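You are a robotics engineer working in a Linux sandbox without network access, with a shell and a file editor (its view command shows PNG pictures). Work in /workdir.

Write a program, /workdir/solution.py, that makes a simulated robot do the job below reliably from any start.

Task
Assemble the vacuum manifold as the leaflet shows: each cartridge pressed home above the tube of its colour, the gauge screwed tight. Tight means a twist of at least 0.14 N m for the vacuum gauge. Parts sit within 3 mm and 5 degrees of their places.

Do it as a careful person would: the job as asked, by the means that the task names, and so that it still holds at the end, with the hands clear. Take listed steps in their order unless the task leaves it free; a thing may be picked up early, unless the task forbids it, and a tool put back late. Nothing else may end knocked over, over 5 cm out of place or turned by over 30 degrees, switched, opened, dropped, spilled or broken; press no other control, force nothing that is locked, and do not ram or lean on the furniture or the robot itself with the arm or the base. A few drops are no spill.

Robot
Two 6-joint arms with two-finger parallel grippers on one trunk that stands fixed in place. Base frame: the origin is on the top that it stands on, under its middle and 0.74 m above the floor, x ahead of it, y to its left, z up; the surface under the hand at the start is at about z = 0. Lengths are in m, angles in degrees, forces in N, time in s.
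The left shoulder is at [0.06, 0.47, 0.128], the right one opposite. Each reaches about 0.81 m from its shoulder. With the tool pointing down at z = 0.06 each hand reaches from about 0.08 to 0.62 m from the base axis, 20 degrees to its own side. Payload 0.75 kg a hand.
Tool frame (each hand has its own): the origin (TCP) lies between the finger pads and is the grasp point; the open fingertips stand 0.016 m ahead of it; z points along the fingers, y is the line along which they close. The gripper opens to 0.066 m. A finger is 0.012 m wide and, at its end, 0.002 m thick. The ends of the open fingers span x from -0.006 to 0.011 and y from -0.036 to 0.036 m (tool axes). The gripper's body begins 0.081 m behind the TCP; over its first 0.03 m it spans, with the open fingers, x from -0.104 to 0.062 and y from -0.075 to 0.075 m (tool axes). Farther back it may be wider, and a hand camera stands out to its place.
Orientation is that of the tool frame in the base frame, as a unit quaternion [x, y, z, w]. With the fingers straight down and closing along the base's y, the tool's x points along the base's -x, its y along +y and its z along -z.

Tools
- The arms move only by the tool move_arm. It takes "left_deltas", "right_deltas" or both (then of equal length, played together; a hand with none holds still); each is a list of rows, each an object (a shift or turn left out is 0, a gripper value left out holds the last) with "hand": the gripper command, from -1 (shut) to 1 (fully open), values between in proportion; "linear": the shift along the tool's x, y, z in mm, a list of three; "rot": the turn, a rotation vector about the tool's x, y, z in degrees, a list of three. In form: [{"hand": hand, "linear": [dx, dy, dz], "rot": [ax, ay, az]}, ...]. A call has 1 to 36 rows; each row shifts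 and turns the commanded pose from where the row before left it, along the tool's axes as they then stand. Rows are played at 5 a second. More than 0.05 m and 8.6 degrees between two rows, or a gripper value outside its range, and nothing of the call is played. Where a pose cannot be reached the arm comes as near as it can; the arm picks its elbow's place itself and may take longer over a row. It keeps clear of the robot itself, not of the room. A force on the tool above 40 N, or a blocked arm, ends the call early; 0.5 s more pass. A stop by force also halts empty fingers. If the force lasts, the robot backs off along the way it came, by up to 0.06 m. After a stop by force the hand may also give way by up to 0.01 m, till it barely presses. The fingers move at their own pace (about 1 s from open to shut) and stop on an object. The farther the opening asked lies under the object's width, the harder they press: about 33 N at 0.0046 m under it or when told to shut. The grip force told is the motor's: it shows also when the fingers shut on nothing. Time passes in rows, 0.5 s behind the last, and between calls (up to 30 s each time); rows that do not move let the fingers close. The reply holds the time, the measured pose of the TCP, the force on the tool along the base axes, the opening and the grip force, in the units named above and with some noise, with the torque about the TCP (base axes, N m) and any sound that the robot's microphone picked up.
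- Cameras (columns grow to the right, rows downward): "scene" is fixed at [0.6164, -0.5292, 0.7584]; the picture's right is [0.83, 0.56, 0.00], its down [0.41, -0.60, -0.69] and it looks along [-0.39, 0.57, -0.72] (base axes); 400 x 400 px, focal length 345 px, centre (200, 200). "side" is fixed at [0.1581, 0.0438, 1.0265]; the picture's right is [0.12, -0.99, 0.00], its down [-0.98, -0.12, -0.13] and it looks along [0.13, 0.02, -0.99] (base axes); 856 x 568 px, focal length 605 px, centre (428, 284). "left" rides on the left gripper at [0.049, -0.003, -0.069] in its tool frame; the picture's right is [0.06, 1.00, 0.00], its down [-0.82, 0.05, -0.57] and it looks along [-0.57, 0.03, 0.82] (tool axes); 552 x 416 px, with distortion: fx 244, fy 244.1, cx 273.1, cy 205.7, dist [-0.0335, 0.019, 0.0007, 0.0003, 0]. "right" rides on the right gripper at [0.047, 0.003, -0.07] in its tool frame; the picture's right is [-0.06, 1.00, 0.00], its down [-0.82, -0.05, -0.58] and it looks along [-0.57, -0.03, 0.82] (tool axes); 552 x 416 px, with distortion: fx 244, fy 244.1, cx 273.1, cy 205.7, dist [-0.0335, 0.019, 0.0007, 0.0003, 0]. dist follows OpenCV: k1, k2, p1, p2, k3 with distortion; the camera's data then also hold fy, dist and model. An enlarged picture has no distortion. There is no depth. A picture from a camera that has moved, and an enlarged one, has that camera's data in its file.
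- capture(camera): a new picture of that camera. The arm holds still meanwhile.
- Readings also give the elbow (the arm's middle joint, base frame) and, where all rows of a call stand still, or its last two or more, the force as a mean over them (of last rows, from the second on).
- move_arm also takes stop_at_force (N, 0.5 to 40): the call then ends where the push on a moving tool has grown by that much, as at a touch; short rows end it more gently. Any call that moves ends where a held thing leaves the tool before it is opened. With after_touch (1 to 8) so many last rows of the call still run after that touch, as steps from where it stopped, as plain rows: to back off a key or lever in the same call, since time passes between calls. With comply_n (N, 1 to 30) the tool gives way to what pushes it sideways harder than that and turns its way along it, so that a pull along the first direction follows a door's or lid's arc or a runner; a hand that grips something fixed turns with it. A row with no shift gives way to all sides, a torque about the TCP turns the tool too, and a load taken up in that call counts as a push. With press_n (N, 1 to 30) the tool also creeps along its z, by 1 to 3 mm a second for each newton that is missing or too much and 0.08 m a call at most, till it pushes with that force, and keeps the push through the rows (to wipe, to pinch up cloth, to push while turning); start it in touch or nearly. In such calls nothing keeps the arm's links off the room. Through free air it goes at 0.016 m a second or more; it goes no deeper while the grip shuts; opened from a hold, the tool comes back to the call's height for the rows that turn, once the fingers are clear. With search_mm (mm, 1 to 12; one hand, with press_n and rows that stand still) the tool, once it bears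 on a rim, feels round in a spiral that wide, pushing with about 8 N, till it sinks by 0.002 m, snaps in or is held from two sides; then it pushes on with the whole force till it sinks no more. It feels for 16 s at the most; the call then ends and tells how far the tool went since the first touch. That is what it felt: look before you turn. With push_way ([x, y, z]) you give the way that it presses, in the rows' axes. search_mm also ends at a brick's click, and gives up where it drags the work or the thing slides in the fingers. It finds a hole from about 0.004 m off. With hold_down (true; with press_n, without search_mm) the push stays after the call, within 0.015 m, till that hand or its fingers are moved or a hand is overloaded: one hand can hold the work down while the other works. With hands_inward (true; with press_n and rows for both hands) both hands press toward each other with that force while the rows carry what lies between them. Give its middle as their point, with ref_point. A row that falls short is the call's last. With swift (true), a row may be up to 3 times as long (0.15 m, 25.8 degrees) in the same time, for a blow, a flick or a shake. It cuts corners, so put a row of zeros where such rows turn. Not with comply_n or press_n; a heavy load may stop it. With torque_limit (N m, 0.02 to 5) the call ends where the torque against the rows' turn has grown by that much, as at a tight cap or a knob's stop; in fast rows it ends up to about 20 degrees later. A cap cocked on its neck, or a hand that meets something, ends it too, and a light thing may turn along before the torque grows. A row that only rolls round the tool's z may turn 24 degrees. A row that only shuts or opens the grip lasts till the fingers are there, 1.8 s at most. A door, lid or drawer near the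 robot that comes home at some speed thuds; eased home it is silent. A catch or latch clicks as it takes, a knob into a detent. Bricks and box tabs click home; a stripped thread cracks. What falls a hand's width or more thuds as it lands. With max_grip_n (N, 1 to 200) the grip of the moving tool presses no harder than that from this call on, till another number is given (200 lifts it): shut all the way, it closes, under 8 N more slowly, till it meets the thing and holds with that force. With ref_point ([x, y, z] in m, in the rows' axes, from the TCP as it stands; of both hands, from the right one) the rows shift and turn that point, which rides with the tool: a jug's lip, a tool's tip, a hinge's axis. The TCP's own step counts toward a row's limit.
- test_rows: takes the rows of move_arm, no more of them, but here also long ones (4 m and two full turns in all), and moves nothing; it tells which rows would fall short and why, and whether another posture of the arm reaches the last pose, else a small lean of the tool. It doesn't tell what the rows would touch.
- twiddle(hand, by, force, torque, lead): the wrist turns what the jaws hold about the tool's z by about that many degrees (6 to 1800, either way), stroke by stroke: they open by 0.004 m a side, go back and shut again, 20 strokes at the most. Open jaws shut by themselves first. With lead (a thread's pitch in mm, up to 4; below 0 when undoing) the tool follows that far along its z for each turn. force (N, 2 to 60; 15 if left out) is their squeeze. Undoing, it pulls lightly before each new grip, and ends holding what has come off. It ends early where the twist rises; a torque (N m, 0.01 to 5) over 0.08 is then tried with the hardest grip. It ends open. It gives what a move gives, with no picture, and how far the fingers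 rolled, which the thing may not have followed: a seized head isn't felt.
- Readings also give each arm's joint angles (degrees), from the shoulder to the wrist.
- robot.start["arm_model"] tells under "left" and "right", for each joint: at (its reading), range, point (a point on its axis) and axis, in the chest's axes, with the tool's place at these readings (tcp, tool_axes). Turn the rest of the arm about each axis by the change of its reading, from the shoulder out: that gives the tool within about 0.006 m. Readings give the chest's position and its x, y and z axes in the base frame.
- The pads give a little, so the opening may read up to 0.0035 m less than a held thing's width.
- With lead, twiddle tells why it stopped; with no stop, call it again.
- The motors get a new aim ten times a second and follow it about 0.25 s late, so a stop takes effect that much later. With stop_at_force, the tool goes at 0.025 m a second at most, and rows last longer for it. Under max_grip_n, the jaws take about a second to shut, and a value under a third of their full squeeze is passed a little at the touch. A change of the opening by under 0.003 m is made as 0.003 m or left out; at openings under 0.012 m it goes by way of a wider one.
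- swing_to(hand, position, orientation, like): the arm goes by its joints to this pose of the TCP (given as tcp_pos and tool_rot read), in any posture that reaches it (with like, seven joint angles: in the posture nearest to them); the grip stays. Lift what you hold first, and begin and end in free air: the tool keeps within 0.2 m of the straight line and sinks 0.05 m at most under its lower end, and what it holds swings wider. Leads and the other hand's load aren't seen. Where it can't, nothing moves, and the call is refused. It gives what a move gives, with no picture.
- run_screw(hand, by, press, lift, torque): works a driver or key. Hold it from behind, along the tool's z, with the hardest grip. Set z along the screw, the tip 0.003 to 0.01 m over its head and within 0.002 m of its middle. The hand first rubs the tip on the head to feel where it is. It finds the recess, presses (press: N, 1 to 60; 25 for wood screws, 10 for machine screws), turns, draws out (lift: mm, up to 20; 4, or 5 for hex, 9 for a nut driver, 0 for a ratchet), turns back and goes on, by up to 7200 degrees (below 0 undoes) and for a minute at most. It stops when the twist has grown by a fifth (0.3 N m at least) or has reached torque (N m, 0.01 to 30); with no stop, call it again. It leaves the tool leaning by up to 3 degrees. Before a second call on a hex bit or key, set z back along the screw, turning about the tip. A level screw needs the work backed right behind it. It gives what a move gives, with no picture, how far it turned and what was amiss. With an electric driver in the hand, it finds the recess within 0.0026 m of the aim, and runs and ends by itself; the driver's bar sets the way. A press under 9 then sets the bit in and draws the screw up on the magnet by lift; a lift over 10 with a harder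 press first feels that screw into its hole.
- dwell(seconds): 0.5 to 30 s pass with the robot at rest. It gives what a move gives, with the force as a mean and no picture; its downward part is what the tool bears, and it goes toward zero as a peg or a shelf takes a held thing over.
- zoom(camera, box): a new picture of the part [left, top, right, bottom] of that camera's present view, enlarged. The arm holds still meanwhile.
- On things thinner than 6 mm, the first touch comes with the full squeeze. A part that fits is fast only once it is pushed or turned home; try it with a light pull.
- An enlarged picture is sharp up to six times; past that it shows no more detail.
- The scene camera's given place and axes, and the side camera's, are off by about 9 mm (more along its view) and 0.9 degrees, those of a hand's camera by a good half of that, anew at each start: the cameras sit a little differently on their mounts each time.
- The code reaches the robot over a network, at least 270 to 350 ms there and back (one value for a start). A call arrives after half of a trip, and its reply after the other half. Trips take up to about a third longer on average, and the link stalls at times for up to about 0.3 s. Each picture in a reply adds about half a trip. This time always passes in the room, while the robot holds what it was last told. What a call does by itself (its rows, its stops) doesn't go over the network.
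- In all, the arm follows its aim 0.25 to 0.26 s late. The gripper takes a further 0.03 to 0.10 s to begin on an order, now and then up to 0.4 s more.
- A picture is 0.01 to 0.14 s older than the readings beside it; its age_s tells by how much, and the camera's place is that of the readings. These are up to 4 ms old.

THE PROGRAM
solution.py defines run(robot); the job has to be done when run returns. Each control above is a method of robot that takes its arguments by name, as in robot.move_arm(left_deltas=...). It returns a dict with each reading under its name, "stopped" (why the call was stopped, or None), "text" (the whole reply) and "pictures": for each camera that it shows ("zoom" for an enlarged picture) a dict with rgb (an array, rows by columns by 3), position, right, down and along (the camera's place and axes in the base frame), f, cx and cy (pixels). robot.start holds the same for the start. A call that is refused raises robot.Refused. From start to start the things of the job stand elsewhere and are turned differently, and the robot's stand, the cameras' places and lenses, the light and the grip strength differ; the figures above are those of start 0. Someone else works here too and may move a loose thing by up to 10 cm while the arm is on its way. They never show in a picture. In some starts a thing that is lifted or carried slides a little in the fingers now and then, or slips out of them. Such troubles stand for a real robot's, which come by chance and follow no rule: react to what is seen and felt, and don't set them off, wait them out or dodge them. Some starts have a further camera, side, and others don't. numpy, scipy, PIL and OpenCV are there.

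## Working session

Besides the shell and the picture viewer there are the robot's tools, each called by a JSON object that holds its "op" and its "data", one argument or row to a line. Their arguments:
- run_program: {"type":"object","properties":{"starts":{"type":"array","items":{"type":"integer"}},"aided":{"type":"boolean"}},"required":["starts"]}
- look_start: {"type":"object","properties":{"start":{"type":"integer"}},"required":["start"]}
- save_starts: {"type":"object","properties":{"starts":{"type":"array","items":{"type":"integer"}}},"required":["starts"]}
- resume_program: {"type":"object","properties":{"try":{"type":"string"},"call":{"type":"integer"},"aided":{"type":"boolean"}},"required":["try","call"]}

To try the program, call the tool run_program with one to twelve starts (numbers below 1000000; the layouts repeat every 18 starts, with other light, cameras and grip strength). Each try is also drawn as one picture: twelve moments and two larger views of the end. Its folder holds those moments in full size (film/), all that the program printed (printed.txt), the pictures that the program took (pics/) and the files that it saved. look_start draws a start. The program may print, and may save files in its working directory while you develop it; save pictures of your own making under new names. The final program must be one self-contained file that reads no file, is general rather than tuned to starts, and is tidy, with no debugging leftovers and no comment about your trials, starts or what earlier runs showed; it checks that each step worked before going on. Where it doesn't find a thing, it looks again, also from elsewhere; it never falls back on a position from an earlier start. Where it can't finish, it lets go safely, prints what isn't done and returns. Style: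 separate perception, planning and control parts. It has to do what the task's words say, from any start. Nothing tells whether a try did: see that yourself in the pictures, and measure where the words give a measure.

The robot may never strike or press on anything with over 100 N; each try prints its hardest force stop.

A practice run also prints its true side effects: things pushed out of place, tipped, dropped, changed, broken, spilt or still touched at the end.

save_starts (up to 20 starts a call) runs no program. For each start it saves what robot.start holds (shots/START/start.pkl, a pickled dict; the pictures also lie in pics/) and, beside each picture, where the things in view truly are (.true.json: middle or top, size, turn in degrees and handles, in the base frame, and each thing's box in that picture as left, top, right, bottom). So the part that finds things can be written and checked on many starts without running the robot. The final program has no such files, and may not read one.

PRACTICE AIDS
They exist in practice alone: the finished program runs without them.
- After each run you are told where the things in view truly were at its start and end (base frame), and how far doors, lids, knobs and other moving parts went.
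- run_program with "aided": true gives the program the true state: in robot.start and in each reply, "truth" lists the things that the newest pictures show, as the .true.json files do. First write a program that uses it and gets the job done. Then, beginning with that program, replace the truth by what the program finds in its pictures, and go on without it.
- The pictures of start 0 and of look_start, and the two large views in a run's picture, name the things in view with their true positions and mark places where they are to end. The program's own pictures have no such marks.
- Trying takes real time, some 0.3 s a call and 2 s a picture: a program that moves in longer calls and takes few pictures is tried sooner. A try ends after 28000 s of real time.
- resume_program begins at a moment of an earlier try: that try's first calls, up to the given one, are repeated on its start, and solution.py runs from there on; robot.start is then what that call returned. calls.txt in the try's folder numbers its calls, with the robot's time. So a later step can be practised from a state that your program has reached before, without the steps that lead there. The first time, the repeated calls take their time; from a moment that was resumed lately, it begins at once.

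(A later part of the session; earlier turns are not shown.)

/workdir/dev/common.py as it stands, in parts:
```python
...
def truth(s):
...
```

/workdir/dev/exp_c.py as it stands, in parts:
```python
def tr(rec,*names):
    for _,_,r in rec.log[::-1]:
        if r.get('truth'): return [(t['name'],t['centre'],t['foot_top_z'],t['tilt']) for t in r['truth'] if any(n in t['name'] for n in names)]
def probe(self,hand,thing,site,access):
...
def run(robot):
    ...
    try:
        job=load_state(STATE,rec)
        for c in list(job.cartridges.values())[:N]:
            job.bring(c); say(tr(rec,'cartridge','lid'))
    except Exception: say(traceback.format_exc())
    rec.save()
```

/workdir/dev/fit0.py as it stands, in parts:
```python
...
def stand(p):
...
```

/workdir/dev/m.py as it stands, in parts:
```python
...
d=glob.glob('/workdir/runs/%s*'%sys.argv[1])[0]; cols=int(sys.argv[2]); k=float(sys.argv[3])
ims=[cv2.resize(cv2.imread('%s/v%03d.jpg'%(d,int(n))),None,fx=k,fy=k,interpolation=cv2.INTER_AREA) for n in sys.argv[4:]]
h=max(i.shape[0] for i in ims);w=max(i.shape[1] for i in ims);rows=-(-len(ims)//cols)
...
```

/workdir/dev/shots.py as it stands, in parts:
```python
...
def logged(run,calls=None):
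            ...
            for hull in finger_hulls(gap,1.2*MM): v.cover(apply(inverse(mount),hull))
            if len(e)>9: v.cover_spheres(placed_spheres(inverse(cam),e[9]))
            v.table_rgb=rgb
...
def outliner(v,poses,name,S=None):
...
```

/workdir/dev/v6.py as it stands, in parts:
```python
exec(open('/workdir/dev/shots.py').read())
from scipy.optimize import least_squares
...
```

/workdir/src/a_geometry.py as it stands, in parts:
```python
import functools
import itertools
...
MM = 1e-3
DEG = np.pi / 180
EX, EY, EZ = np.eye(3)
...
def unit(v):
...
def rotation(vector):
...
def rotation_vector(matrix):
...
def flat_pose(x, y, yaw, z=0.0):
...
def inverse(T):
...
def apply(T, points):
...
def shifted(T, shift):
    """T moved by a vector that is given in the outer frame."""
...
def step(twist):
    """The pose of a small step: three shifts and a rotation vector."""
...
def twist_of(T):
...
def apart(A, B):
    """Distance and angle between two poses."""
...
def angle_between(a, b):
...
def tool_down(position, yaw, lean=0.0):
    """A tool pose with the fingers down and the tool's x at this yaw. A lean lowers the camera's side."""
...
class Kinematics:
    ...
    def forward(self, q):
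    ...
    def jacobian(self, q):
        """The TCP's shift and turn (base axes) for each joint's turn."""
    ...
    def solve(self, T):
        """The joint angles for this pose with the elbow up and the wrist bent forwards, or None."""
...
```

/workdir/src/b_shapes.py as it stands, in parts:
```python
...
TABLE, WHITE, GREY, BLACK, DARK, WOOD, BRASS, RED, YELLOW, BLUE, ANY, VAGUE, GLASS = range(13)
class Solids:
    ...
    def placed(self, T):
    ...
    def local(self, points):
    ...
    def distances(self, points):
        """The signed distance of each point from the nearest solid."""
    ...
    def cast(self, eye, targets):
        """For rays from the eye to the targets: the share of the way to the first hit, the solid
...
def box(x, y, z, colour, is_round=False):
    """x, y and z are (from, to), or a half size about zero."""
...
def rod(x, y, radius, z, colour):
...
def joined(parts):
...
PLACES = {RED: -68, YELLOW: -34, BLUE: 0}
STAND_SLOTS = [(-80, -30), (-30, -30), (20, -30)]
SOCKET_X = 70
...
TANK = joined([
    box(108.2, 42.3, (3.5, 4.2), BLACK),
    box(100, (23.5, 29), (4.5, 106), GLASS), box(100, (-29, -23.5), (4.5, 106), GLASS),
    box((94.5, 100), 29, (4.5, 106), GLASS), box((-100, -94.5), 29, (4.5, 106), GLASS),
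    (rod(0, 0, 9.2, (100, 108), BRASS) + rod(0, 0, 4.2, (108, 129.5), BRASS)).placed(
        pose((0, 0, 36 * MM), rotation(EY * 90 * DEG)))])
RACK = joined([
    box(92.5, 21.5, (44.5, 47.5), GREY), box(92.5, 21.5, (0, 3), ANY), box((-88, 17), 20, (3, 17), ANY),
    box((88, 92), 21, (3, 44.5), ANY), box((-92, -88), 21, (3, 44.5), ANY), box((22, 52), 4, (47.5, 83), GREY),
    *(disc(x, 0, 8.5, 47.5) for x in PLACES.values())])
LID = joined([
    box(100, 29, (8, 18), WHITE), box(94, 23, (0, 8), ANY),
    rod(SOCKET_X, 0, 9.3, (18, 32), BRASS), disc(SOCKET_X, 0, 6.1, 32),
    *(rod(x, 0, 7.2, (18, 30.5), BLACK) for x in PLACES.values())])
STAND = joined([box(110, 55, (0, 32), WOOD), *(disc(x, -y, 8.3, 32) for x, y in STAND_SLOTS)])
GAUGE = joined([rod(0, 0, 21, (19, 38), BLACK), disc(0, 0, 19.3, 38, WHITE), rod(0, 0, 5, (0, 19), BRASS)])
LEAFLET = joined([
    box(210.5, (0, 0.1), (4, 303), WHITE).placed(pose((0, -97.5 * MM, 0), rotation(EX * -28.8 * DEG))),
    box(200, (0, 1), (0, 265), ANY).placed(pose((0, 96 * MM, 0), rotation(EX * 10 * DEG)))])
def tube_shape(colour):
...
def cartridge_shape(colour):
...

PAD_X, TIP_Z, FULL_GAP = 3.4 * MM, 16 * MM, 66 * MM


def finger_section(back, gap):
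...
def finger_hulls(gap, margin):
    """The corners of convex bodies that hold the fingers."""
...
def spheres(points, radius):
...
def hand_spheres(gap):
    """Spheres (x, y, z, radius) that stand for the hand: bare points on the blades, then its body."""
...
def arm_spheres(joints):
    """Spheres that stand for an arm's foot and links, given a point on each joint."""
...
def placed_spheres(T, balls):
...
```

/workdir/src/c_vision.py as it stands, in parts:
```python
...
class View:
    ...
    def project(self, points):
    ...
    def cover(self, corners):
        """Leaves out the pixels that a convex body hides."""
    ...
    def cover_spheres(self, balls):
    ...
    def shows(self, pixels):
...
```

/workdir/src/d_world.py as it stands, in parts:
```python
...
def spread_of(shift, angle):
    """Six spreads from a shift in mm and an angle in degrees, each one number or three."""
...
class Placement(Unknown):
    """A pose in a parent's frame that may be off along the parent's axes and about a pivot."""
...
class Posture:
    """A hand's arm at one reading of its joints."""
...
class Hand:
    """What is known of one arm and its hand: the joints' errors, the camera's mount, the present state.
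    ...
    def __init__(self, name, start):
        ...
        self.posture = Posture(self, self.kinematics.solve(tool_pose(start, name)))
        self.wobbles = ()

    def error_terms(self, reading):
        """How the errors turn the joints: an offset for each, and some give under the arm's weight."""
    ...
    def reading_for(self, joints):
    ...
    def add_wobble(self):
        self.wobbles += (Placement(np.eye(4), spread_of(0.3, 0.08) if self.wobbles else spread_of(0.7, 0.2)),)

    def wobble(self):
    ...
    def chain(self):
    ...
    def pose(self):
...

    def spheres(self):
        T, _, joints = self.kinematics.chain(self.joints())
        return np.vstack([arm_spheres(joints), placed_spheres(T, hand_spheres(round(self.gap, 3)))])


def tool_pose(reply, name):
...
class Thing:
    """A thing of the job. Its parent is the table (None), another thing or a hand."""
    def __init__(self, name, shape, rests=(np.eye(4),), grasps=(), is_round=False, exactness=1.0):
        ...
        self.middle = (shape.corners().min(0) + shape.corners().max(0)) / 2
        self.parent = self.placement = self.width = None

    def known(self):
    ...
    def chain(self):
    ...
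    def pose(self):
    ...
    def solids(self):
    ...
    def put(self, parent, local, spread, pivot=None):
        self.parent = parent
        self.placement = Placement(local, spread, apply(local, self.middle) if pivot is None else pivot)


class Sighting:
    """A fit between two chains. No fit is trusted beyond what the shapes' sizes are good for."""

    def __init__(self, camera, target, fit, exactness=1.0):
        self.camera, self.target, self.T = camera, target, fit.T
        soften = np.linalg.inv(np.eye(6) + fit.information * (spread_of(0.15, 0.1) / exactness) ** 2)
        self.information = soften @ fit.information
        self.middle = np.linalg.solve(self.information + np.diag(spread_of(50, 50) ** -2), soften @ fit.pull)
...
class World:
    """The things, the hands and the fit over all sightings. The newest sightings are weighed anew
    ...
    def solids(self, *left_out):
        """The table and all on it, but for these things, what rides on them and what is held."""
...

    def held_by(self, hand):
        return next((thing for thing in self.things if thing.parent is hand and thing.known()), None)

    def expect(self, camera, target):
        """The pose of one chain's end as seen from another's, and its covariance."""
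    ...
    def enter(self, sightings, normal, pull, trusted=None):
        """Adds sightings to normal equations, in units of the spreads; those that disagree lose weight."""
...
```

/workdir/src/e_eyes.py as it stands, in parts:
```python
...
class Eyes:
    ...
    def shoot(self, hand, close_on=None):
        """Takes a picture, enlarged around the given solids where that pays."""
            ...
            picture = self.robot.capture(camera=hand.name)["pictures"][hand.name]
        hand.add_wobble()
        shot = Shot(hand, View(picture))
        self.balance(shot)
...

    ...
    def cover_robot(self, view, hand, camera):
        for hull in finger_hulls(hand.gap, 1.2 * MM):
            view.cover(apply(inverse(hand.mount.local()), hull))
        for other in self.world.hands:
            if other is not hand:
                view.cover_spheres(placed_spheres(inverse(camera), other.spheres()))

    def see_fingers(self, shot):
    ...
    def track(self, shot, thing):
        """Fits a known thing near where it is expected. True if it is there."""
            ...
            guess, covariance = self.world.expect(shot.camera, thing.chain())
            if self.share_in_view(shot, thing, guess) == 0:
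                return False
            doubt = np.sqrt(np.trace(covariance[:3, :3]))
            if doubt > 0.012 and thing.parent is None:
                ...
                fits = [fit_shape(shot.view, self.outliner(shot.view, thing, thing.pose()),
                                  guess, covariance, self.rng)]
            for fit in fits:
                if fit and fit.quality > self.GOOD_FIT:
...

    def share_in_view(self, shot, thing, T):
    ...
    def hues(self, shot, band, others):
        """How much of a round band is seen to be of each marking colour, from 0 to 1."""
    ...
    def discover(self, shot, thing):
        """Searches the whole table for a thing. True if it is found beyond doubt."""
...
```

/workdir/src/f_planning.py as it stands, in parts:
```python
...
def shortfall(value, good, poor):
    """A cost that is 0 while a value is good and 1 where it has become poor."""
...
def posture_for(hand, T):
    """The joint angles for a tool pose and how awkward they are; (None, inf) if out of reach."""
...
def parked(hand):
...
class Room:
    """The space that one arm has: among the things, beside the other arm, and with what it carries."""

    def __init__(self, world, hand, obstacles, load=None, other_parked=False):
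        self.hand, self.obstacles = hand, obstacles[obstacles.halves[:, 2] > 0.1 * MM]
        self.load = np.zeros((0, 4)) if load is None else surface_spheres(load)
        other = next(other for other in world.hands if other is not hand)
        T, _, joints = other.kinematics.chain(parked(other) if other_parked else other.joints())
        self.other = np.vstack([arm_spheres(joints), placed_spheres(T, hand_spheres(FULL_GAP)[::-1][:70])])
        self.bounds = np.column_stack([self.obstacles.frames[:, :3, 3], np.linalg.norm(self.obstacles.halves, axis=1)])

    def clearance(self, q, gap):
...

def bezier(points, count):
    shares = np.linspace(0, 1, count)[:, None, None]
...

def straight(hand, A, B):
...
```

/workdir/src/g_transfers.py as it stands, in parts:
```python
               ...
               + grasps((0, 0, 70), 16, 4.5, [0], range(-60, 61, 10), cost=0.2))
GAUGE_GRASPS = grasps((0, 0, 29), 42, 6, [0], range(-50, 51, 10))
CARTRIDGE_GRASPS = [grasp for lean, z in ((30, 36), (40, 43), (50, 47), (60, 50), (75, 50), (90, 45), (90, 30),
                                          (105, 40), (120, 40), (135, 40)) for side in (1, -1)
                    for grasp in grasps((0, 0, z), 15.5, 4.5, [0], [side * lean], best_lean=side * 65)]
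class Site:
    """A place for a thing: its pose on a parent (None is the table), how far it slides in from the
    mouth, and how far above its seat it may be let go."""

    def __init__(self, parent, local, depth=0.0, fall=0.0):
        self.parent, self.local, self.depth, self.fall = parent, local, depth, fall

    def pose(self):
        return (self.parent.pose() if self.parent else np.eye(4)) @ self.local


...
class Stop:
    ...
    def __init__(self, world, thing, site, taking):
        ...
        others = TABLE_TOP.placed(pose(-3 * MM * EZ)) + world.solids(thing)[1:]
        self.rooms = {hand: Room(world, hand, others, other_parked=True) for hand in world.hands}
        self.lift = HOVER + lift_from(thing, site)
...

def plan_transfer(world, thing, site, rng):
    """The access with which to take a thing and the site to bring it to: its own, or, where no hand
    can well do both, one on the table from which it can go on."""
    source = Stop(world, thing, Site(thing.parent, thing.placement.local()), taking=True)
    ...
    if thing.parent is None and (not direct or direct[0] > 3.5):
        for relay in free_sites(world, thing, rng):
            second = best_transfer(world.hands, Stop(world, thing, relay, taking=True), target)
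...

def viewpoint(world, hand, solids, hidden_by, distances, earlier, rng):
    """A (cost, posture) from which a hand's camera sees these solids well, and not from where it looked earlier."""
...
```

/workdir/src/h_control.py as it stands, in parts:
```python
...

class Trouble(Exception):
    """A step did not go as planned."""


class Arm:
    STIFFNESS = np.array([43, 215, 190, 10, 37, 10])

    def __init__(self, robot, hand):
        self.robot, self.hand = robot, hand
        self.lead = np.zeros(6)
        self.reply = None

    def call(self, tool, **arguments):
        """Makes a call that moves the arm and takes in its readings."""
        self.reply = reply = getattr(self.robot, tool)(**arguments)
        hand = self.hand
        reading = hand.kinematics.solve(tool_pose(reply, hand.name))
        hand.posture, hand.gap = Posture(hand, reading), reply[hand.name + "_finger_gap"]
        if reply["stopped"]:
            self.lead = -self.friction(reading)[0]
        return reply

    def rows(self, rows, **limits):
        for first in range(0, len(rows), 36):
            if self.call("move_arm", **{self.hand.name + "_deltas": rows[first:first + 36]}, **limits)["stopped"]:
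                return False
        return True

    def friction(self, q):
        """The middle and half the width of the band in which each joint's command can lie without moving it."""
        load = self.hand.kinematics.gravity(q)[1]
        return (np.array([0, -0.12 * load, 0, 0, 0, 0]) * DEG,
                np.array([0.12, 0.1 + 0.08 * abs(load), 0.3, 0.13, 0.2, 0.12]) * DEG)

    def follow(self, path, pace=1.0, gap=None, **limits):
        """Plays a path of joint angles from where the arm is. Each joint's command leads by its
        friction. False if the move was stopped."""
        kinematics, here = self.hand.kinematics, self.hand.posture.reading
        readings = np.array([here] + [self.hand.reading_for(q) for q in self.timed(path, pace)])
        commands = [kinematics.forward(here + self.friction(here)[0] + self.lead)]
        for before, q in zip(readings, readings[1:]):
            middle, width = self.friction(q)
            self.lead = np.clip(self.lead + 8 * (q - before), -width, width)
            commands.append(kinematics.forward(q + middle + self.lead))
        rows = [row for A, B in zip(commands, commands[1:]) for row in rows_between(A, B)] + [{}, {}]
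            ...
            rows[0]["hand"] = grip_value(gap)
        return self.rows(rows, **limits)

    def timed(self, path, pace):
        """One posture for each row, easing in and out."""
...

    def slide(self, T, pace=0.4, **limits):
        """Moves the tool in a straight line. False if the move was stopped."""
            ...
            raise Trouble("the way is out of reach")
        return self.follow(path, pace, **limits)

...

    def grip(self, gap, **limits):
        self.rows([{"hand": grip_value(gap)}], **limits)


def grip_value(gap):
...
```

```bash
cd /workdir && cat dev/u14.py | head -40; (time python3 dev/u14.py) 2>&1 | tail -40 | cut -c1-170
```

```text
exec(open('/workdir/dev/replay.py').read())
_fot=Eyes.fits_on_table
def fot(self,shot,thing,rest,radius,*a,**k):
    f=_fot(self,shot,thing,rest,radius,*a,**k); self.last=[(round(x.quality,2),int(yaw_of(shot.pose()@x.T)/DEG)) for x in f]; return f
Eyes.fits_on_table=fot
for path in sys.argv[1:] or sorted(glob.glob('runs/008_*')+glob.glob('runs/011_*')):
    s=int(path.split('start')[1]); t0=time.process_time()
    d=load_log(path); P=pics_of(d); fake=Fake(d); job=Job(fake); tp=true_poses(all_truth(d)); shots=[]; tp={**true_poses(truth(s).values()),**tp}
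    for i,name,kw,r,p in P[:10]:
        fake.next=r; hand=job.hands[kw['camera']=='right']; hand.wobbles=(); shots.append(job.eyes.shoot(hand))
    loose=[job.lid,job.stand,job.rack,job.tank,job.leaflet,*job.cartridges.values()]; how={}
    for wanted in (loose[:4],loose):
        for k,shot in enumerate(shots):
            for th in wanted: job.eyes.track(shot,th)
            for th in wanted:
                if not th.known() and job.eyes.discover(shot,th): how[th]=(k,[(float(a),b) for a,b in job.eyes.last])
    print(s,'%.0fs'%(time.process_time()-t0))
    for th in loose:
        if not th.known(): print('   ',th.name,'UNKNOWN'); continue
        n=sum(th in x.seen for x in shots); T=th.pose()
        if th.name not in tp: continue
        G=tp[th.name]; e=((apply(T,th.middle) if th.is_round else T[:3,3])-G[:3,3])/MM; a=0 if th.is_round else wrap(yaw_of(T)-yaw_of(G))/DEG
        if np.abs(e).max()>3 or abs(a)>1 or n<3 or th is job.tank: print('   ',th.name,e,'%.1f'%a,'n',n,how[th])
    if len(sys.argv)==2: montage([draw(job,x,1) for x in shots],3)
28 37s
    lid UNKNOWN
    stand [231.4   15.61   0.02] -132.7 n 1 (8, [(0.55, 136), (0.34, -44), (0.25, 48)])
    rack [228.19 337.38  -0.  ] 146.7 n 1 (0, [(0.52, -178), (0.37, -46), (0.37, 133)])
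    tank UNKNOWN
    leaflet UNKNOWN
    red cartridge [ 212.26 -364.07   -0.03] 0.0 n 1 (6, [(0.51, -26), (0.3, 175), (0.2, -57)])
    yellow cartridge [160.72 172.46  -0.04] 0.0 n 1 (9, [(0.67, -146), (0.43, 25), (0.09, -39)])
    blue cartridge [ 175.43 -183.91   -0.  ] 0.0 n 1 (5, [(0.52, -48), (0.47, 147), (0.09, 110)])
40 42s
    lid UNKNOWN
    stand UNKNOWN
    rack [ 104.06 -324.87    0.01] -32.3 n 1 (0, [(0.53, 3), (0.47, -176), (0.21, 156)])
    tank UNKNOWN
    leaflet UNKNOWN
    red cartridge [481.5  149.48  -0.02] 0.0 n 1 (8, [(0.67, -28), (0.56, 5), (0.22, 105)])
    yellow cartridge [255.69 139.69  -0.03] 0.0 n 1 (3, [(0.62, 25), (0.55, -107), (0.23, -158)])
    blue cartridge UNKNOWN
47 42s
    lid UNKNOWN
    stand [ 164.44 -122.51   -0.01] -130.2 n 1 (8, [(0.5, 136), (0.41, -44), (0.21, 43)])
    rack [ -91.66 -725.85   -0.  ] 132.0 n 1 (8, [(0.54, 52), (0.35, -124), (0.24, -39)])
    tank UNKNOWN
    leaflet UNKNOWN
    red cartridge UNKNOWN
    yellow cartridge UNKNOWN
    blue cartridge [371.59  23.26  -0.01] 0.0 n 1 (8, [(0.59, 12), (0.49, 5), (0.42, -178)])
50 47s
    lid UNKNOWN
    stand UNKNOWN
    rack [  71.78 -170.76   -0.  ] 101.9 n 1 (1, [(0.5, 171), (0.33, -13), (0.3, 166)])
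    tank UNKNOWN
    leaflet UNKNOWN
    red cartridge UNKNOWN
    yellow cartridge UNKNOWN
    blue cartridge [143.02 156.49  -0.02] 0.0 n 1 (6, [(0.66, -11), (0.57, -23), (0.09, -122)])

real	9m3.513s
user	8m55.957s
sys	0m5.190s
```

```bash
cd /workdir && python3 - <<'EOF'
p='dev/u14.py'; s=open(p).read()
s=s.replace("""        fake.next=r; hand=job.hands[kw['camera']=='right']; hand.wobbles=();""","""        last=[d['start']]+[x for _,_,x in d['log'][:i+1] if 'left_tcp_pos' in x]
        for h in job.hands: h.posture=Posture(h,h.kinematics.solve(tool_pose(last[-1],h.name)))
        fake.next=r; hand=job.hands[kw['camera']=='right']; hand.wobbles=();""")
open(p,'w').write(s)
p='src/b_shapes.py'; s=open(p).read()
s=s.replace("box(108.2, 42.3, (3.5, 4.2), BLACK),","box(108, 42, (0.5, 5.5), BLACK),").replace("(4.5, 106), GLASS","(6, 106), GLASS").replace("pose((0, 0, 36 * MM)","pose((0, 0, 40 * MM)")
s=s.replace("rod(0, 0, 9.2, (100, 108), BRASS)","rod(0, 0, 9, (100, 108), BRASS)").replace("box(94, 23, (0, 8), ANY)","box(93.5, 22.5, (0, 8), ANY)")
open(p,'w').write(s)
EOF
export OMP_NUM_THREADS=1 OPENBLAS_NUM_THREADS=1; (python3 dev/u14.py runs/008_* > /tmp/a.txt 2>&1 & python3 dev/u14.py runs/011_* > /tmp/b.txt 2>&1; wait); cat /tmp/a.txt /tmp/b.txt | cut -c1-150
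```

```text
0 8s
    stand [-2.03  3.04 -0.04] -0.1 n 9 (2, [(0.79, -83), (0.6, 96), (0.25, 96)])
    rack [-3.03  2.78 -0.52] -0.0 n 7 (0, [(0.87, 92), (0.54, -86), (0.51, -87)])
    tank [-1.68  2.93 -0.04] -0.2 n 8 (0, [(0.7, 93), (0.59, -86), (0.2, -86)])
    leaflet [-3.89  2.1   0.5 ] -0.6 n 9 (0, [(0.72, -92), (0.41, 145), (0.13, 105)])
12 10s
    lid [-1.95  4.34  0.16] 0.6 n 6 (1, [(0.52, 158), (0.31, -21), (0.22, -21)])
    stand [ 6.3   5.66 -0.02] 1.0 n 5 (5, [(0.73, -76), (0.54, 103), (0.29, -163)])
    rack [-0.27  6.14 -0.83] 0.9 n 8 (0, [(0.86, 105), (0.55, -75), (0.54, -73)])
    tank [2.43 3.92 0.23] 0.4 n 9 (0, [(0.78, -75), (0.49, 104), (0.16, -75)])
    red cartridge [2.56 6.31 1.14] 0.0 n 7 (1, [(0.52, -20), (0.25, 171), (0.15, 4)])
    blue cartridge [ 3.8   2.63 -0.1 ] 0.0 n 4 (2, [(0.61, 58), (0.36, -127), (0.14, -178)])
14 8s
    lid [ 6.59 -0.72 -0.03] -0.3 n 4 (4, [(0.64, 117), (0.38, -62), (0.23, -62)])
    stand [-0.99 -1.14  0.09] -1.1 n 8 (0, [(0.69, -78), (0.54, 101), (0.24, 11)])
    rack [ 3.75 -5.6  -0.67] -1.1 n 8 (0, [(0.85, 67), (0.58, -112), (0.39, -111)])
    tank [ 1.56 -3.5   0.36] -1.0 n 10 (0, [(0.69, 9), (0.51, -170), (0.2, 9)])
    leaflet [ 0.74 -8.37  0.5 ] -0.9 n 10 (0, [(0.74, -94), (0.29, -95), (0.29, 138)])
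    yellow cartridge [ 3.78 -4.45  0.1 ] 0.0 n 3 (1, [(0.54, 161), (0.33, -21), (0.13, 1)])
    blue cartridge [-1.86 -3.19 -0.15] 0.0 n 7 (0, [(0.71, 85), (0.35, 98), (0.34, -108)])
15 9s
    lid [0.41 3.28 0.01] -0.2 n 8 (3, [(0.65, -108), (0.56, -53), (0.41, 71)])
    stand [-3.13  2.65 -0.1 ] -0.9 n 9 (2, [(0.79, -97), (0.55, 82), (0.35, -97)])
    tank [-0.6   0.7   0.03] -0.4 n 6 (0, [(0.67, -126), (0.43, 53), (0.19, -126)])
    leaflet [-4.24 -0.84  0.35] -0.3 n 9 (0, [(0.74, -92), (0.34, 87), (0.26, -93)])
    yellow cartridge [-3.14  3.07  0.04] 0.0 n 9 (0, [(0.6, 152), (0.4, 9), (0.33, -30)])
17 8s
    lid [2.91 3.08 0.39] 0.2 n 9 (0, [(0.71, 90), (0.44, -89), (0.41, -90)])
    stand [5.87 4.89 0.21] 0.3 n 8 (2, [(0.85, -89), (0.56, 90), (0.23, 91)])
    tank [2.49 4.36 0.06] 0.6 n 10 (1, [(0.83, -88), (0.53, 91), (0.19, 91)])
    leaflet [-1.05  6.35  0.31] 1.1 n 9 (0, [(0.76, -86), (0.37, -160), (0.2, -28)])
    red cartridge [ 4.29  2.19 -0.29] 0.0 n 6 (0, [(0.51, 134), (0.32, -110), (0.25, -50)])
    yellow cartridge [ 3.44  5.3  -0.23] 0.0 n 8 (0, [(0.66, -96), (0.56, 138), (0.37, 82)])
    blue cartridge [ 0.88  4.92 -0.24] 0.0 n 8 (0, [(0.7, -110), (0.56, 138), (0.3, 63)])
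8 9s
    lid [ 1.49  3.92 -0.02] 1.0 n 6 (1, [(0.79, -118), (0.4, 61), (0.31, -97)])
    stand [5.79 5.09 0.09] 0.8 n 6 (2, [(0.66, -93), (0.45, 86), (0.24, 87)])
    rack [-1.9   7.12 -0.36] 0.4 n 7 (0, [(0.83, -101), (0.59, 79), (0.5, 79)])
    tank [2.56 6.3  0.04] 0.1 n 10 (1, [(0.78, 94), (0.61, -85), (0.28, -85)])
    leaflet [1.18 8.88 0.42] 0.9 n 10 (0, [(0.59, -89), (0.39, 90), (0.28, -89)])
    red cartridge [ 2.82  7.26 -0.26] 0.0 n 8 (0, [(0.65, -82), (0.38, 93), (0.26, -117)])
    yellow cartridge [ 5.32  7.57 -0.07] 0.0 n 4 (5, [(0.63, 10), (0.36, 131), (0.28, -169)])
    blue cartridge [ 4.42  7.13 -0.05] 0.0 n 8 (0, [(0.57, 127), (0.36, -52), (0.35, -83)])
24 13s
    lid [-3.61  3.99  0.06] 0.8 n 8 (1, [(0.79, 179), (0.45, 0), (0.44, 0)])
    stand [1.86 6.21 0.01] 0.2 n 8 (5, [(0.9, -90), (0.64, 89), (0.44, -90)])
    rack [-6.48  5.57 -0.49] 0.5 n 8 (0, [(0.77, 41), (0.65, -138), (0.44, -138)])
    tank [-0.74  5.7   0.18] 0.6 n 9 (0, [(0.64, 133), (0.5, -46), (0.22, 133)])
    red cartridge [ 1.9   5.38 -0.12] 0.0 n 2 (8, [(0.68, -69), (0.43, -73), (0.42, 108)])
    yellow cartridge [ 2.4   4.56 -0.01] 0.0 n 2 (8, [(0.66, -72), (0.51, -70), (0.39, 108)])
25 8s
    tank [-0.43  2.6   0.06] 0.4 n 10 (0, [(0.66, 1), (0.5, -178), (0.13, -179)])
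28 10s
    tank [0.2  1.7  0.34] 0.2 n 10 (0, [(0.7, 19), (0.55, -160), (0.17, 19)])
    yellow cartridge [ 2.2   3.08 -0.19] 0.0 n 5 (2, [(0.76, 110), (0.41, -70), (0.11, -178)])
40 11s
    lid [-2.03  3.35  0.15] -0.6 n 6 (3, [(0.58, 93), (0.37, 37), (0.33, -86)])
    stand [-8.99  0.05  0.07] -0.7 n 7 (2, [(0.7, -89), (0.36, 90), (0.3, 90)])
    rack [-0.76  0.86 -0.35] -1.1 n 5 (3, [(0.81, 36), (0.62, -143), (0.32, -144)])
    tank [-6.45  0.54 -0.09] -0.3 n 10 (0, [(0.71, -6), (0.49, 173), (0.27, 173)])
    leaflet [-9.14 -3.42  0.3 ] -0.7 n 9 (0, [(0.51, -85), (0.33, -85), (0.22, -86)])
    red cartridge [-9.04  1.79 -0.08] 0.0 n 2 (8, [(0.53, -59), (0.36, 118), (0.2, -150)])
    yellow cartridge [-3.84 -0.2   0.03] 0.0 n 8 (0, [(0.6, 63), (0.44, 110), (0.39, -119)])
    blue cartridge [-7.78 -1.63 -0.23] 0.0 n 8 (0, [(0.65, 112), (0.48, -70), (0.43, 61)])
47 9s
    tank [-1.86  2.03  0.13] -0.1 n 10 (0, [(0.64, -22), (0.39, 157), (0.14, -22)])
    leaflet [-3.54  2.65  0.36] -0.3 n 8 (0, [(0.58, -85), (0.32, 160), (0.27, -10)])
    red cartridge [-2.33  3.07 -0.15] 0.0 n 4 (2, [(0.66, 102), (0.17, -159)])
    yellow cartridge [-2.14  1.34 -0.02] 0.0 n 2 (6, [(0.6, -69), (0.35, -92)])
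50 8s
    lid [ 6.68  0.15 -0.04] -0.4 n 4 (4, [(0.71, 117), (0.42, -62), (0.13, -62)])
    stand [-0.67 -0.58  0.15] -1.1 n 9 (0, [(0.74, -78), (0.55, 101), (0.27, 101)])
    rack [ 4.03 -4.95 -0.68] -1.0 n 8 (0, [(0.87, 67), (0.55, -112), (0.4, -111)])
    tank [ 1.96 -2.8   0.31] -0.9 n 9 (0, [(0.58, 9), (0.43, -170), (0.15, -170)])
    leaflet [ 0.79 -7.69  0.41] -0.8 n 10 (0, [(0.69, -94), (0.31, 139), (0.27, 85)])
    yellow cartridge [ 4.46 -3.09  0.2 ] 0.0 n 5 (1, [(0.63, 161), (0.42, -20), (0.16, -161)])
```

```bash
cd /workdir && python3 - <<'EOF'
import pickle
d=pickle.load(open('runs/019_start4/log.pkl','rb'))
for n,kw,r in d['log']:
    if n in('zoom','capture'): print(n,[k for k in r]); break
print([ (k,r[k]) for k in d['log'][27][2] for r in [d['log'][27][2]] if k not in('pictures','text','truth') and 'left' not in k and 'chest' not in k])
print(d['log'][29][2]['stopped'])
EOF
cut -c1-120 runs/017_start4/notes.txt | tail -22; cut -c1-120 runs/018_start4/notes.txt | tail -15
```

```text
capture ['stopped', 'text', 'taken', 'truth', 'pictures']
[('stopped', None), ('time_s', 400.8), ('right_tcp_pos', [0.1334, -0.0032, 0.1436]), ('right_tool_rot', [0.34, 0.709, 0.298, -0.541]), ('right_contact_force', [-3.2, 0.2, 26.5]), ('right_mean force', [-2.94, 0.46, 27.22]), ('right_ft_torque', [0.03, 0.06, -0.11]), ('right_finger_gap', 0.0137), ('right_grip_force', 33.0), ('right_joint angles', [58.9, 16.7, 0.0, 117.0, 96.1, 63.7, 44.4]), ('right_elbow', [0.1339, -0.3469, 0.398]), ("right joints allow a turn about the tool's z of", [130.0, -210.0]), ('heard', 'snap')]
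stopped in row 1 (right hand): the force on the tool passed its limit at 40 N (the readings are from after the stop); the commanded pose is now the measured one
 18   grip 0 -> 40.3 18.7
 19 roll 180 J6 89.8 tq [0.18, -0.16, 0.08] [-0.06, -0.91, 1.19] [0.2739, -0.0013, 0.1696] 19.1 [('tank', [0.22, -0.005,
 20   grip 54 -> 54.0 0.1
 21 roll -180 J6 -90.3 tq [0.26, -0.11, -0.03] [-4.06, -8.35, -4.28] [0.2721, -0.0009, 0.1696] 0.1 [('tank', [0.22, -0.0
 22   grip 0 -> 39.9 19.3
 23    stopped: stopped in row 26 (right hand): the torque grew by the amount asked; the commanded pose is now the measu
 23 roll 180 J6 77.2 tq [0.14, -0.08, -0.22]  [0.2736, -0.0013, 0.1696] 19.1 [('tank', [0.22, -0.005, 0.053], -5.0, 0), 
 23 STATE tight
 24 roll 1.5 J6 77.2 tq [-0.56, 0.22, -0.01] [6.03, 13.41, 7.91] [0.2736, -0.0012, 0.1696] 19.4 [('tank', [0.22, -0.005,
 25 roll 1.5 J6 78.0 tq [0.21, -0.25, 0.15] [-1.09, -2.97, -2.89] [0.2734, -0.0016, 0.1696] 19.0 [('tank', [0.22, -0.005
 26 roll 1.5 J6 78.8 tq [-0.19, 0.14, 0.25] [0.88, 0.91, -0.05] [0.2734, -0.0023, 0.1696] 19.5 [('tank', [0.22, -0.005, 
 27 roll 1.5 J6 80.3 tq [-0.12, 0.11, 0.21] [0.34, -1.05, -0.83] [0.2734, -0.0023, 0.1696] 19.4 [('tank', [0.22, -0.005,
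 28 roll 1.5 J6 81.6 tq [-0.07, 0.1, 0.28] [0.1, -0.88, -1.22] [0.2734, -0.0023, 0.1696] 19.0 [('tank', [0.22, -0.005, 0
 29 roll 1.5 J6 83.1 tq [0.33, -0.22, 0.29] [-5.62, -13.61, -7.55] [0.273, -0.0026, 0.1708] 18.9 [('tank', [0.22, -0.005
 30 roll 1.5 J6 84.5 tq [-0.31, 0.2, 0.3] [2.26, 3.97, 1.23] [0.2731, -0.0025, 0.1704] 19.4 [('tank', [0.22, -0.005, 0.0
 31 roll 1.5 J6 86.0 tq [-0.27, 0.23, 0.29] [1.44, 3.13, 0.63] [0.2732, -0.0026, 0.1703] 18.8 [('tank', [0.22, -0.005, 0
 32 roll 1.5 J6 87.6 tq [-0.33, 0.25, 0.27] [2.9, 4.76, 2.26] [0.2735, -0.0026, 0.1696] 18.6 [('tank', [0.22, -0.005, 0.
 33 roll 1.5 J6 88.9 tq [-0.28, 0.25, 0.26] [2.3, 3.65, 1.03] [0.2735, -0.0026, 0.1695] 19.1 [('tank', [0.22, -0.005, 0.
 34 roll 1.5 J6 90.5 tq [-0.12, 0.14, 0.25] [0.88, -1.11, -0.02] [0.2735, -0.0026, 0.1696] 19.0 [('tank', [0.22, -0.005,
 35 roll 1.5 J6 91.4 tq [-0.27, 0.16, 0.38] [1.69, 1.4, 0.88] [0.2731, -0.0023, 0.1706] 19.5 [('tank', [0.22, -0.005, 0.
 36 roll 1.5 J6 92.7 tq [-0.4, 0.24, 0.42] [5.91, 11.18, 6.06] [0.2736, -0.0022, 0.1695] 19.3 [('tank', [0.22, -0.005, 0
 37 roll 1.5 J6 93.8 tq [-0.39, 0.22, 0.44] [5.19, 10.28, 4.95] [0.2734, -0.002, 0.1695] 19.7 [('tank', [0.22, -0.005, 0
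  1   grip 0 -> 39.9 32.5
  2 roll 1.0 J6 94.0 tq [-0.46, 0.14, 0.6] [6.56, 12.06, 4.54] [0.2732, -0.0024, 0.1692] 32.2 [('tank', [0.22, -0.005, 0
  3 roll 1.0 J6 94.9 tq [0.27, -0.3, 0.62] [-3.58, -10.98, -7.41] [0.2731, -0.0027, 0.1698] 32.5 [('tank', [0.219, -0.00
  4 roll 1.0 J6 95.3 tq [-0.27, 0.04, 0.69] [2.47, 1.97, 0.25] [0.2731, -0.0026, 0.1699] 32.3 [('tank', [0.219, -0.006, 
  5 roll 1.0 J6 97.5 tq [-0.22, 0.14, 0.53] [2.62, 1.46, -0.3] [0.2731, -0.0025, 0.1699] 32.0 [('tank', [0.219, -0.006, 
  6 roll 1.0 J6 98.5 tq [-0.07, 0.01, 0.55] [0.88, -1.66, -1.72] [0.2734, -0.0026, 0.17] 32.7 [('tank', [0.219, -0.006, 
  7 roll 1.0 J6 99.6 tq [-0.26, 0.09, 0.46] [2.23, 2.46, 0.39] [0.2736, -0.0029, 0.17] 32.2 [('tank', [0.219, -0.006, 0.
  8 roll 1.0 J6 101.1 tq [-0.19, 0.03, 0.47] [4.49, 6.87, 2.78] [0.2736, -0.0037, 0.1698] 32.0 [('tank', [0.219, -0.007,
  9 roll 1.0 J6 102.1 tq [-0.11, 0.0, 0.43] [2.67, 2.18, -0.24] [0.2739, -0.0038, 0.1699] 31.7 [('tank', [0.219, -0.007,
 10 roll 1.0 J6 103.1 tq [-0.09, 0.0, 0.4] [2.92, 3.07, 1.14] [0.2741, -0.004, 0.17] 31.8 [('tank', [0.219, -0.007, 0.05
 11 roll 1.0 J6 105.1 tq [-0.28, 0.06, 0.3] [6.32, 11.89, 6.9] [0.2744, -0.0043, 0.17] 32.3 [('tank', [0.219, -0.007, 0.
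 12 roll 1.0 J6 106.2 tq [0.19, -0.12, 0.25] [-5.58, -15.23, -6.6] [0.2733, -0.0045, 0.1736] 32.4 [('tank', [0.219, -0.0
 13 roll 1.0 J6 106.7 tq [-0.35, 0.03, 0.32] [5.21, 8.5, 4.66] [0.2743, -0.0044, 0.1699] 31.3 [('tank', [0.219, -0.007, 
 14 roll 1.0 J6 107.6 tq [0.23, -0.26, 0.31] [-2.72, -8.76, -6.01] [0.2737, -0.0044, 0.1705] 32.2 [('tank', [0.219, -0.0
 15 roll 1.0 J6 108.2 tq [-0.37, 0.1, 0.34] [4.26, 6.29, 2.12] [0.2736, -0.0043, 0.1705] 32.1 [('tank', [0.219, -0.007, 
```

```bash
cd /workdir && python3 - <<'EOF'
def sub(p,pairs):
    s=open(p).read()
    for a,b in pairs:
        assert s.count(a)==1,(p,a,s.count(a))
        s=s.replace(a,b)
    open(p,'w').write(s)
sub('src/d_world.py',[
("""        self.wobbles = ()

    def error_terms""","""        self.wobbles, self.wobbled_at = (), None

    def error_terms"""),
("""        self.wobbles += (Placement(np.eye(4), spread_of(0.3, 0.08) if self.wobbles else spread_of(0.7, 0.2)),)
""","""        if self.wobbled_at is not self.posture:
            self.wobbles += (Placement(np.eye(4), spread_of(0.3, 0.08) if self.wobbles else spread_of(0.7, 0.2)),)
            self.wobbled_at = self.posture
"""),
("""    def spheres(self):
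        T, _, joints = self.kinematics.chain(self.joints())
        return np.vstack([arm_spheres(joints), placed_spheres(T, hand_spheres(round(self.gap, 3)))])
""","""    def spheres(self, q):
        T, _, joints = self.kinematics.chain(q)
        return np.vstack([arm_spheres(joints), placed_spheres(T, hand_spheres(round(self.gap, 3)))])
"""),
("""        self.placement = Placement(local, spread, apply(local, self.middle) if pivot is None else pivot)
""","""        self.placement = Placement(local, spread, apply(local, self.middle) if pivot is None else pivot)

    def loosen(self, spread):
        \"\"\"Allows for the thing having shifted since it was last seen.\"\"\"
        self.put(self.parent, self.placement.local(), spread, PAD if isinstance(self.parent, Hand) else None)

    def family(self):
        \"\"\"The things that this one rests on, from the table up, and itself.\"\"\"
        return [*(self.parent.family() if isinstance(self.parent, Thing) else ()), self]
"""),
("""    def held_by(self, hand):""","""    def other(self, hand):
        return self.hands[hand is self.hands[0]]

    def held_by(self, hand):"""),
])
sub('src/b_shapes.py',[
("PAD_X, TIP_Z, FULL_GAP = 3.4 * MM, 16 * MM, 66 * MM\n","PAD_X, TIP_Z, FULL_GAP = 3.4 * MM, 16 * MM, 66 * MM\nPAD = np.array([PAD_X, 0, TIP_Z - 5 * MM])\n"),
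])
sub('src/e_eyes.py',[
("""        hand.add_wobble()
        shot""","""        for moved in self.world.hands:
            if moved is hand or self.world.held_by(moved):
                moved.add_wobble()
        shot"""),
("""        for hull in finger_hulls(hand.gap, 1.2 * MM):
            view.cover(apply(inverse(hand.mount.local()), hull))
        for other in self.world.hands:
            if other is not hand:
                view.cover_spheres(placed_spheres(inverse(camera), other.spheres()))
""","""        \"\"\"Leaves out the hand's own fingers, and of the other arm all that is not behind its load.\"\"\"
        for hull in finger_hulls(hand.gap, 1.2 * MM):
            view.cover(apply(inverse(hand.mount.local()), hull))
        other = self.world.other(hand)
        tool = inverse(camera) @ other.pose()
        depth = apply(tool, PAD)[2] if self.world.held_by(other) else np.inf
        balls = placed_spheres(inverse(camera), other.spheres(other.joints()))
        view.cover_spheres(balls[(balls[:, 2] < depth) & (balls[:, 3] > 0)])
        for hull in finger_hulls(other.gap, 1.5 * MM):
            if 0.05 < apply(tool, hull)[:, 2].min() < depth:
                view.cover(apply(tool, hull))
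"""),
("""                                  guess, covariance, self.rng)]
            for fit in fits:""","""                                  guess, covariance, self.rng, leniency=0.6)]
            for fit in fits:"""),
("""            if self.share_in_view(shot, thing, guess) == 0:
                return False
""","""            if inverse(guess)[:3, 3] @ guess[2, :3] > thing.shape.halves.max():
                return False
"""),
])
sub('src/f_planning.py',[
("""    \"\"\"The space that one arm has: among the things, beside the other arm, and with what it carries.\"\"\"

    def __init__(self, world, hand, obstacles, load=None, other_parked=False):""","""    \"\"\"The space that one arm has: among obstacles, with what it carries, and beside the other arm
    in any of the given postures (parked, if none are given).\"\"\"

    def __init__(self, world, hand, obstacles, load=None, beside=()):"""),
("""        other = next(other for other in world.hands if other is not hand)
        T, _, joints = other.kinematics.chain(parked(other) if other_parked else other.joints())
        self.other = np.vstack([arm_spheres(joints), placed_spheres(T, hand_spheres(FULL_GAP)[::-1][:70])])
""","""        other = world.other(hand)
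        balls = np.vstack([other.spheres(q) for q in beside or [parked(other)]])
        self.other = np.vstack([balls[balls[:, 3] > 0], balls[balls[:, 3] == 0][::7]])
"""),
("""def bezier(""","""def hidden_share(eye, points, solids, balls):
    \"\"\"The share of the points that solids or spheres hide from an eye.\"\"\"
    rays, centres = points - eye, balls[:, :3] - eye
    shares = np.clip(centres @ rays.T / (rays * rays).sum(1), 0, 1)
    grazed = np.linalg.norm(centres[:, None] - shares[..., None] * rays, axis=2) < balls[:, 3:]
    return (grazed.any(0) | (solids[solids.colours != GLASS].cast(eye, points)[0] < 0.97)).mean()


def bezier("""),
])
s=open('src/g_transfers.py').read()
s=s[:s.index('def viewpoint(')]+'''def viewpoint(room, solids, hidden_by, distances, slant, earlier, rng):
    """A (cost, posture) from which a hand's camera sees these solids well, at about this slant,
    and not from where they were looked at earlier."""
    hand, corners = room.hand, solids.corners()
    spot = (corners.min(0) + corners.max(0)) / 2
    probes = spot + (corners[rng.permutation(len(corners))[:32]] - spot) * 0.8
    best = np.inf, None
    for _ in range(700):
        off, distance = rng.uniform(-25, 20) * DEG, rng.uniform(*distances)
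        T = looking_at(hand, spot, distance, rng.uniform(-np.pi, np.pi), slant + off, rng.uniform(-np.pi, np.pi))
        q, cost = posture_for(hand, T)
        eye = apply(T, hand.mount.T[:3, 3])
        cost += (off / (30 * DEG)) ** 2 + distance / distances[1]
        cost += sum(shortfall(np.linalg.norm(np.cross(unit(eye - spot), unit(other - spot))), 0.8, 0.3)
                    for other in earlier)
        if cost < best[0]:
            cost += 5 * hidden_share(eye, probes, hidden_by, room.other) + 0.15 * np.abs(q - hand.joints()).max()
        if cost < best[0] and room.clearance(q, FULL_GAP) > 0.025:
            best = cost, q
    return best


class Stroke:
    """A turn of the hand about an upright round thing, clockwise from a first spin."""

    def __init__(self, access, angle):
        self.access, self.angle = access, angle

    def path(self, angle, sink=0.0):
        """The joint angles for turning on from where the hand is."""
        hand, grasp = self.access.hand, self.access.grasp.T
        axis = hand.kinematics.forward(hand.joints()) @ inverse(grasp)
        path = [hand.kinematics.solve(axis @ flat_pose(0, 0, -angle * share, -sink * share) @ grasp)
                for share in np.linspace(0, 1, int(abs(angle) / (5 * DEG)) + 2)]
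        return None if any(q is None for q in path) else np.array(path)


def plan_stroke(world, thing):
    """The best stroke with which any hand can screw an upright thing in, or None."""
    T, best, pitch = thing.pose(), (np.inf, None), 10 * DEG
    for hand, grasp in itertools.product(world.hands, SCREWING_GRASPS):
        room, opening, run = Room(world, hand, world.solids(thing)), grasp.width + 14 * MM, []
        for spin in np.arange(54, 0, -1) * pitch if grasp.cost < best[0] else ():
            tool = T @ turn(EZ * spin) @ grasp.T
            q, cost = posture_for(hand, tool)
            if q is None or room.clearance(q, opening) < 4 * MM:
                run = []
                continue
            if run and np.abs(q - run[-1][0]).max() > 3 * pitch:
                run = []
            run = run[-18:] + [(q, cost, spin, tool)]
            for first, (_, _, start, tool) in enumerate(run[:-4]):
                total = grasp.cost + np.mean([entry[1] for entry in run[first:]]) + 1.5 * np.pi / (start - spin)
                ways = [way for way in (-tool[:3, 2], unit(-tool[:3, 2] + 2 * unit(hand.kinematics.shoulder - tool[:3, 3])))
                        if total < best[0] and posture_for(hand, shifted(tool, way * STANDOFF))[0] is not None]
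                if ways:
                    best = total, Stroke(Access(hand, grasp, start, 0, opening, ways[0], total), start - spin)
    return best[1]
'''
open('src/g_transfers.py','w').write(s)
sub('src/g_transfers.py',[
("Room(world, hand, others, other_parked=True)","Room(world, hand, others)"),
("""                ways = [way for way in (-tool[:3, 2], unit(-tool[:3, 2] + 2 * unit(hand.kinematics.shoulder - tool[:3, 3])))
                        if total < best[0] and posture_for(hand, shifted(tool, way * STANDOFF))[0] is not None]
                if ways:
                    best = total, Stroke(Access(hand, grasp, start, 0, opening, ways[0], total), start - spin)
""","""                if total < best[0] and posture_for(hand, tool @ pose(-EZ * STANDOFF))[0] is not None:
                    best = total, Stroke(Access(hand, grasp, start, 0, opening, -tool[:3, 2], total), start - spin)
"""),
("GAUGE_GRASPS = grasps((0, 0, 29), 42, 6, [0], range(-50, 51, 10))","""GAUGE_GRASPS = grasps((0, 0, 29), 42, 8, [0], range(-50, 51, 10))
SCREWING_GRASPS = [Grasp(tool_down(29 * MM * EZ, 0, lean * DEG) @ pose((0, 0, 7 * MM - TIP_Z)), 42 * MM, abs(lean) / 15)
                   for lean in (0, 15, -15, 30, -30, 45, -45)]"""),
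("(105, 40), (120, 40), (135, 40))","(100, 40), (105, 40), (110, 40), (120, 40), (135, 40))"),
("""    mouth, and how far above its seat it may be let go.\"\"\"

    def __init__(self, parent, local, depth=0.0, fall=0.0):
        self.parent, self.local, self.depth, self.fall = parent, local, depth, fall

    def pose(self):
        return (self.parent.pose() if self.parent else np.eye(4)) @ self.local
""","""    mouth, how far above its seat it may be let go, and whether it has to be pressed home.\"\"\"

    def __init__(self, parent, local, depth=0.0, fall=0.0, snaps=False):
        self.parent, self.local, self.depth, self.fall, self.snaps = parent, local, depth, fall, snaps

    def pose(self):
        return (self.parent.pose() if self.parent else np.eye(4)) @ self.local

    def offset(self, thing):
        \"\"\"How far a thing is from here: sideways, upwards, and in angle.\"\"\"
        T = inverse(self.pose()) @ thing.pose()
        angle = angle_between(T[:3, 2], EZ) if thing.is_round else np.linalg.norm(rotation_vector(T[:3, :3]))
        return np.linalg.norm(T[:2, 3]), T[2, 3], angle

    def holds(self, thing):
        if not thing.known() or thing.parent is not self.parent:
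            return False
        aside, above, angle = self.offset(thing)
        return aside < 3.5 * MM and abs(above) < 3 * MM and angle < 4.5 * DEG
"""),
("""def plan_transfer(world, thing, site, rng):
    \"\"\"The access with which to take a thing and the site to bring it to: its own, or, where no hand
    can well do both, one on the table from which it can go on.\"\"\"""","""def plan_transfer(world, thing, site, relays):
    \"\"\"The cost, the access with which to take a thing, and the site to bring it to: its own, or, where
    no hand can well do both, one of the relays, from which it can go on. None if there is no way.\"\"\""""),
("for relay in free_sites(world, thing, rng):","for relay in relays:"),
])
s=open('src/h_control.py').read()
a=s.index('class Trouble'); b=s.index('    def rows(self')
s=s[:a]+'''class Trouble(Exception):
    """A step did not go as planned."""


class Arm:
    """Each joint's command leads the joint by its friction and, in contact, by a strain."""

    STIFFNESS = np.array([43, 215, 190, 10, 37, 10])

    def __init__(self, robot, world, hand):
        self.robot, self.world, self.hand = robot, world, hand
        self.lead, self.strain = np.zeros(6), np.zeros(6)
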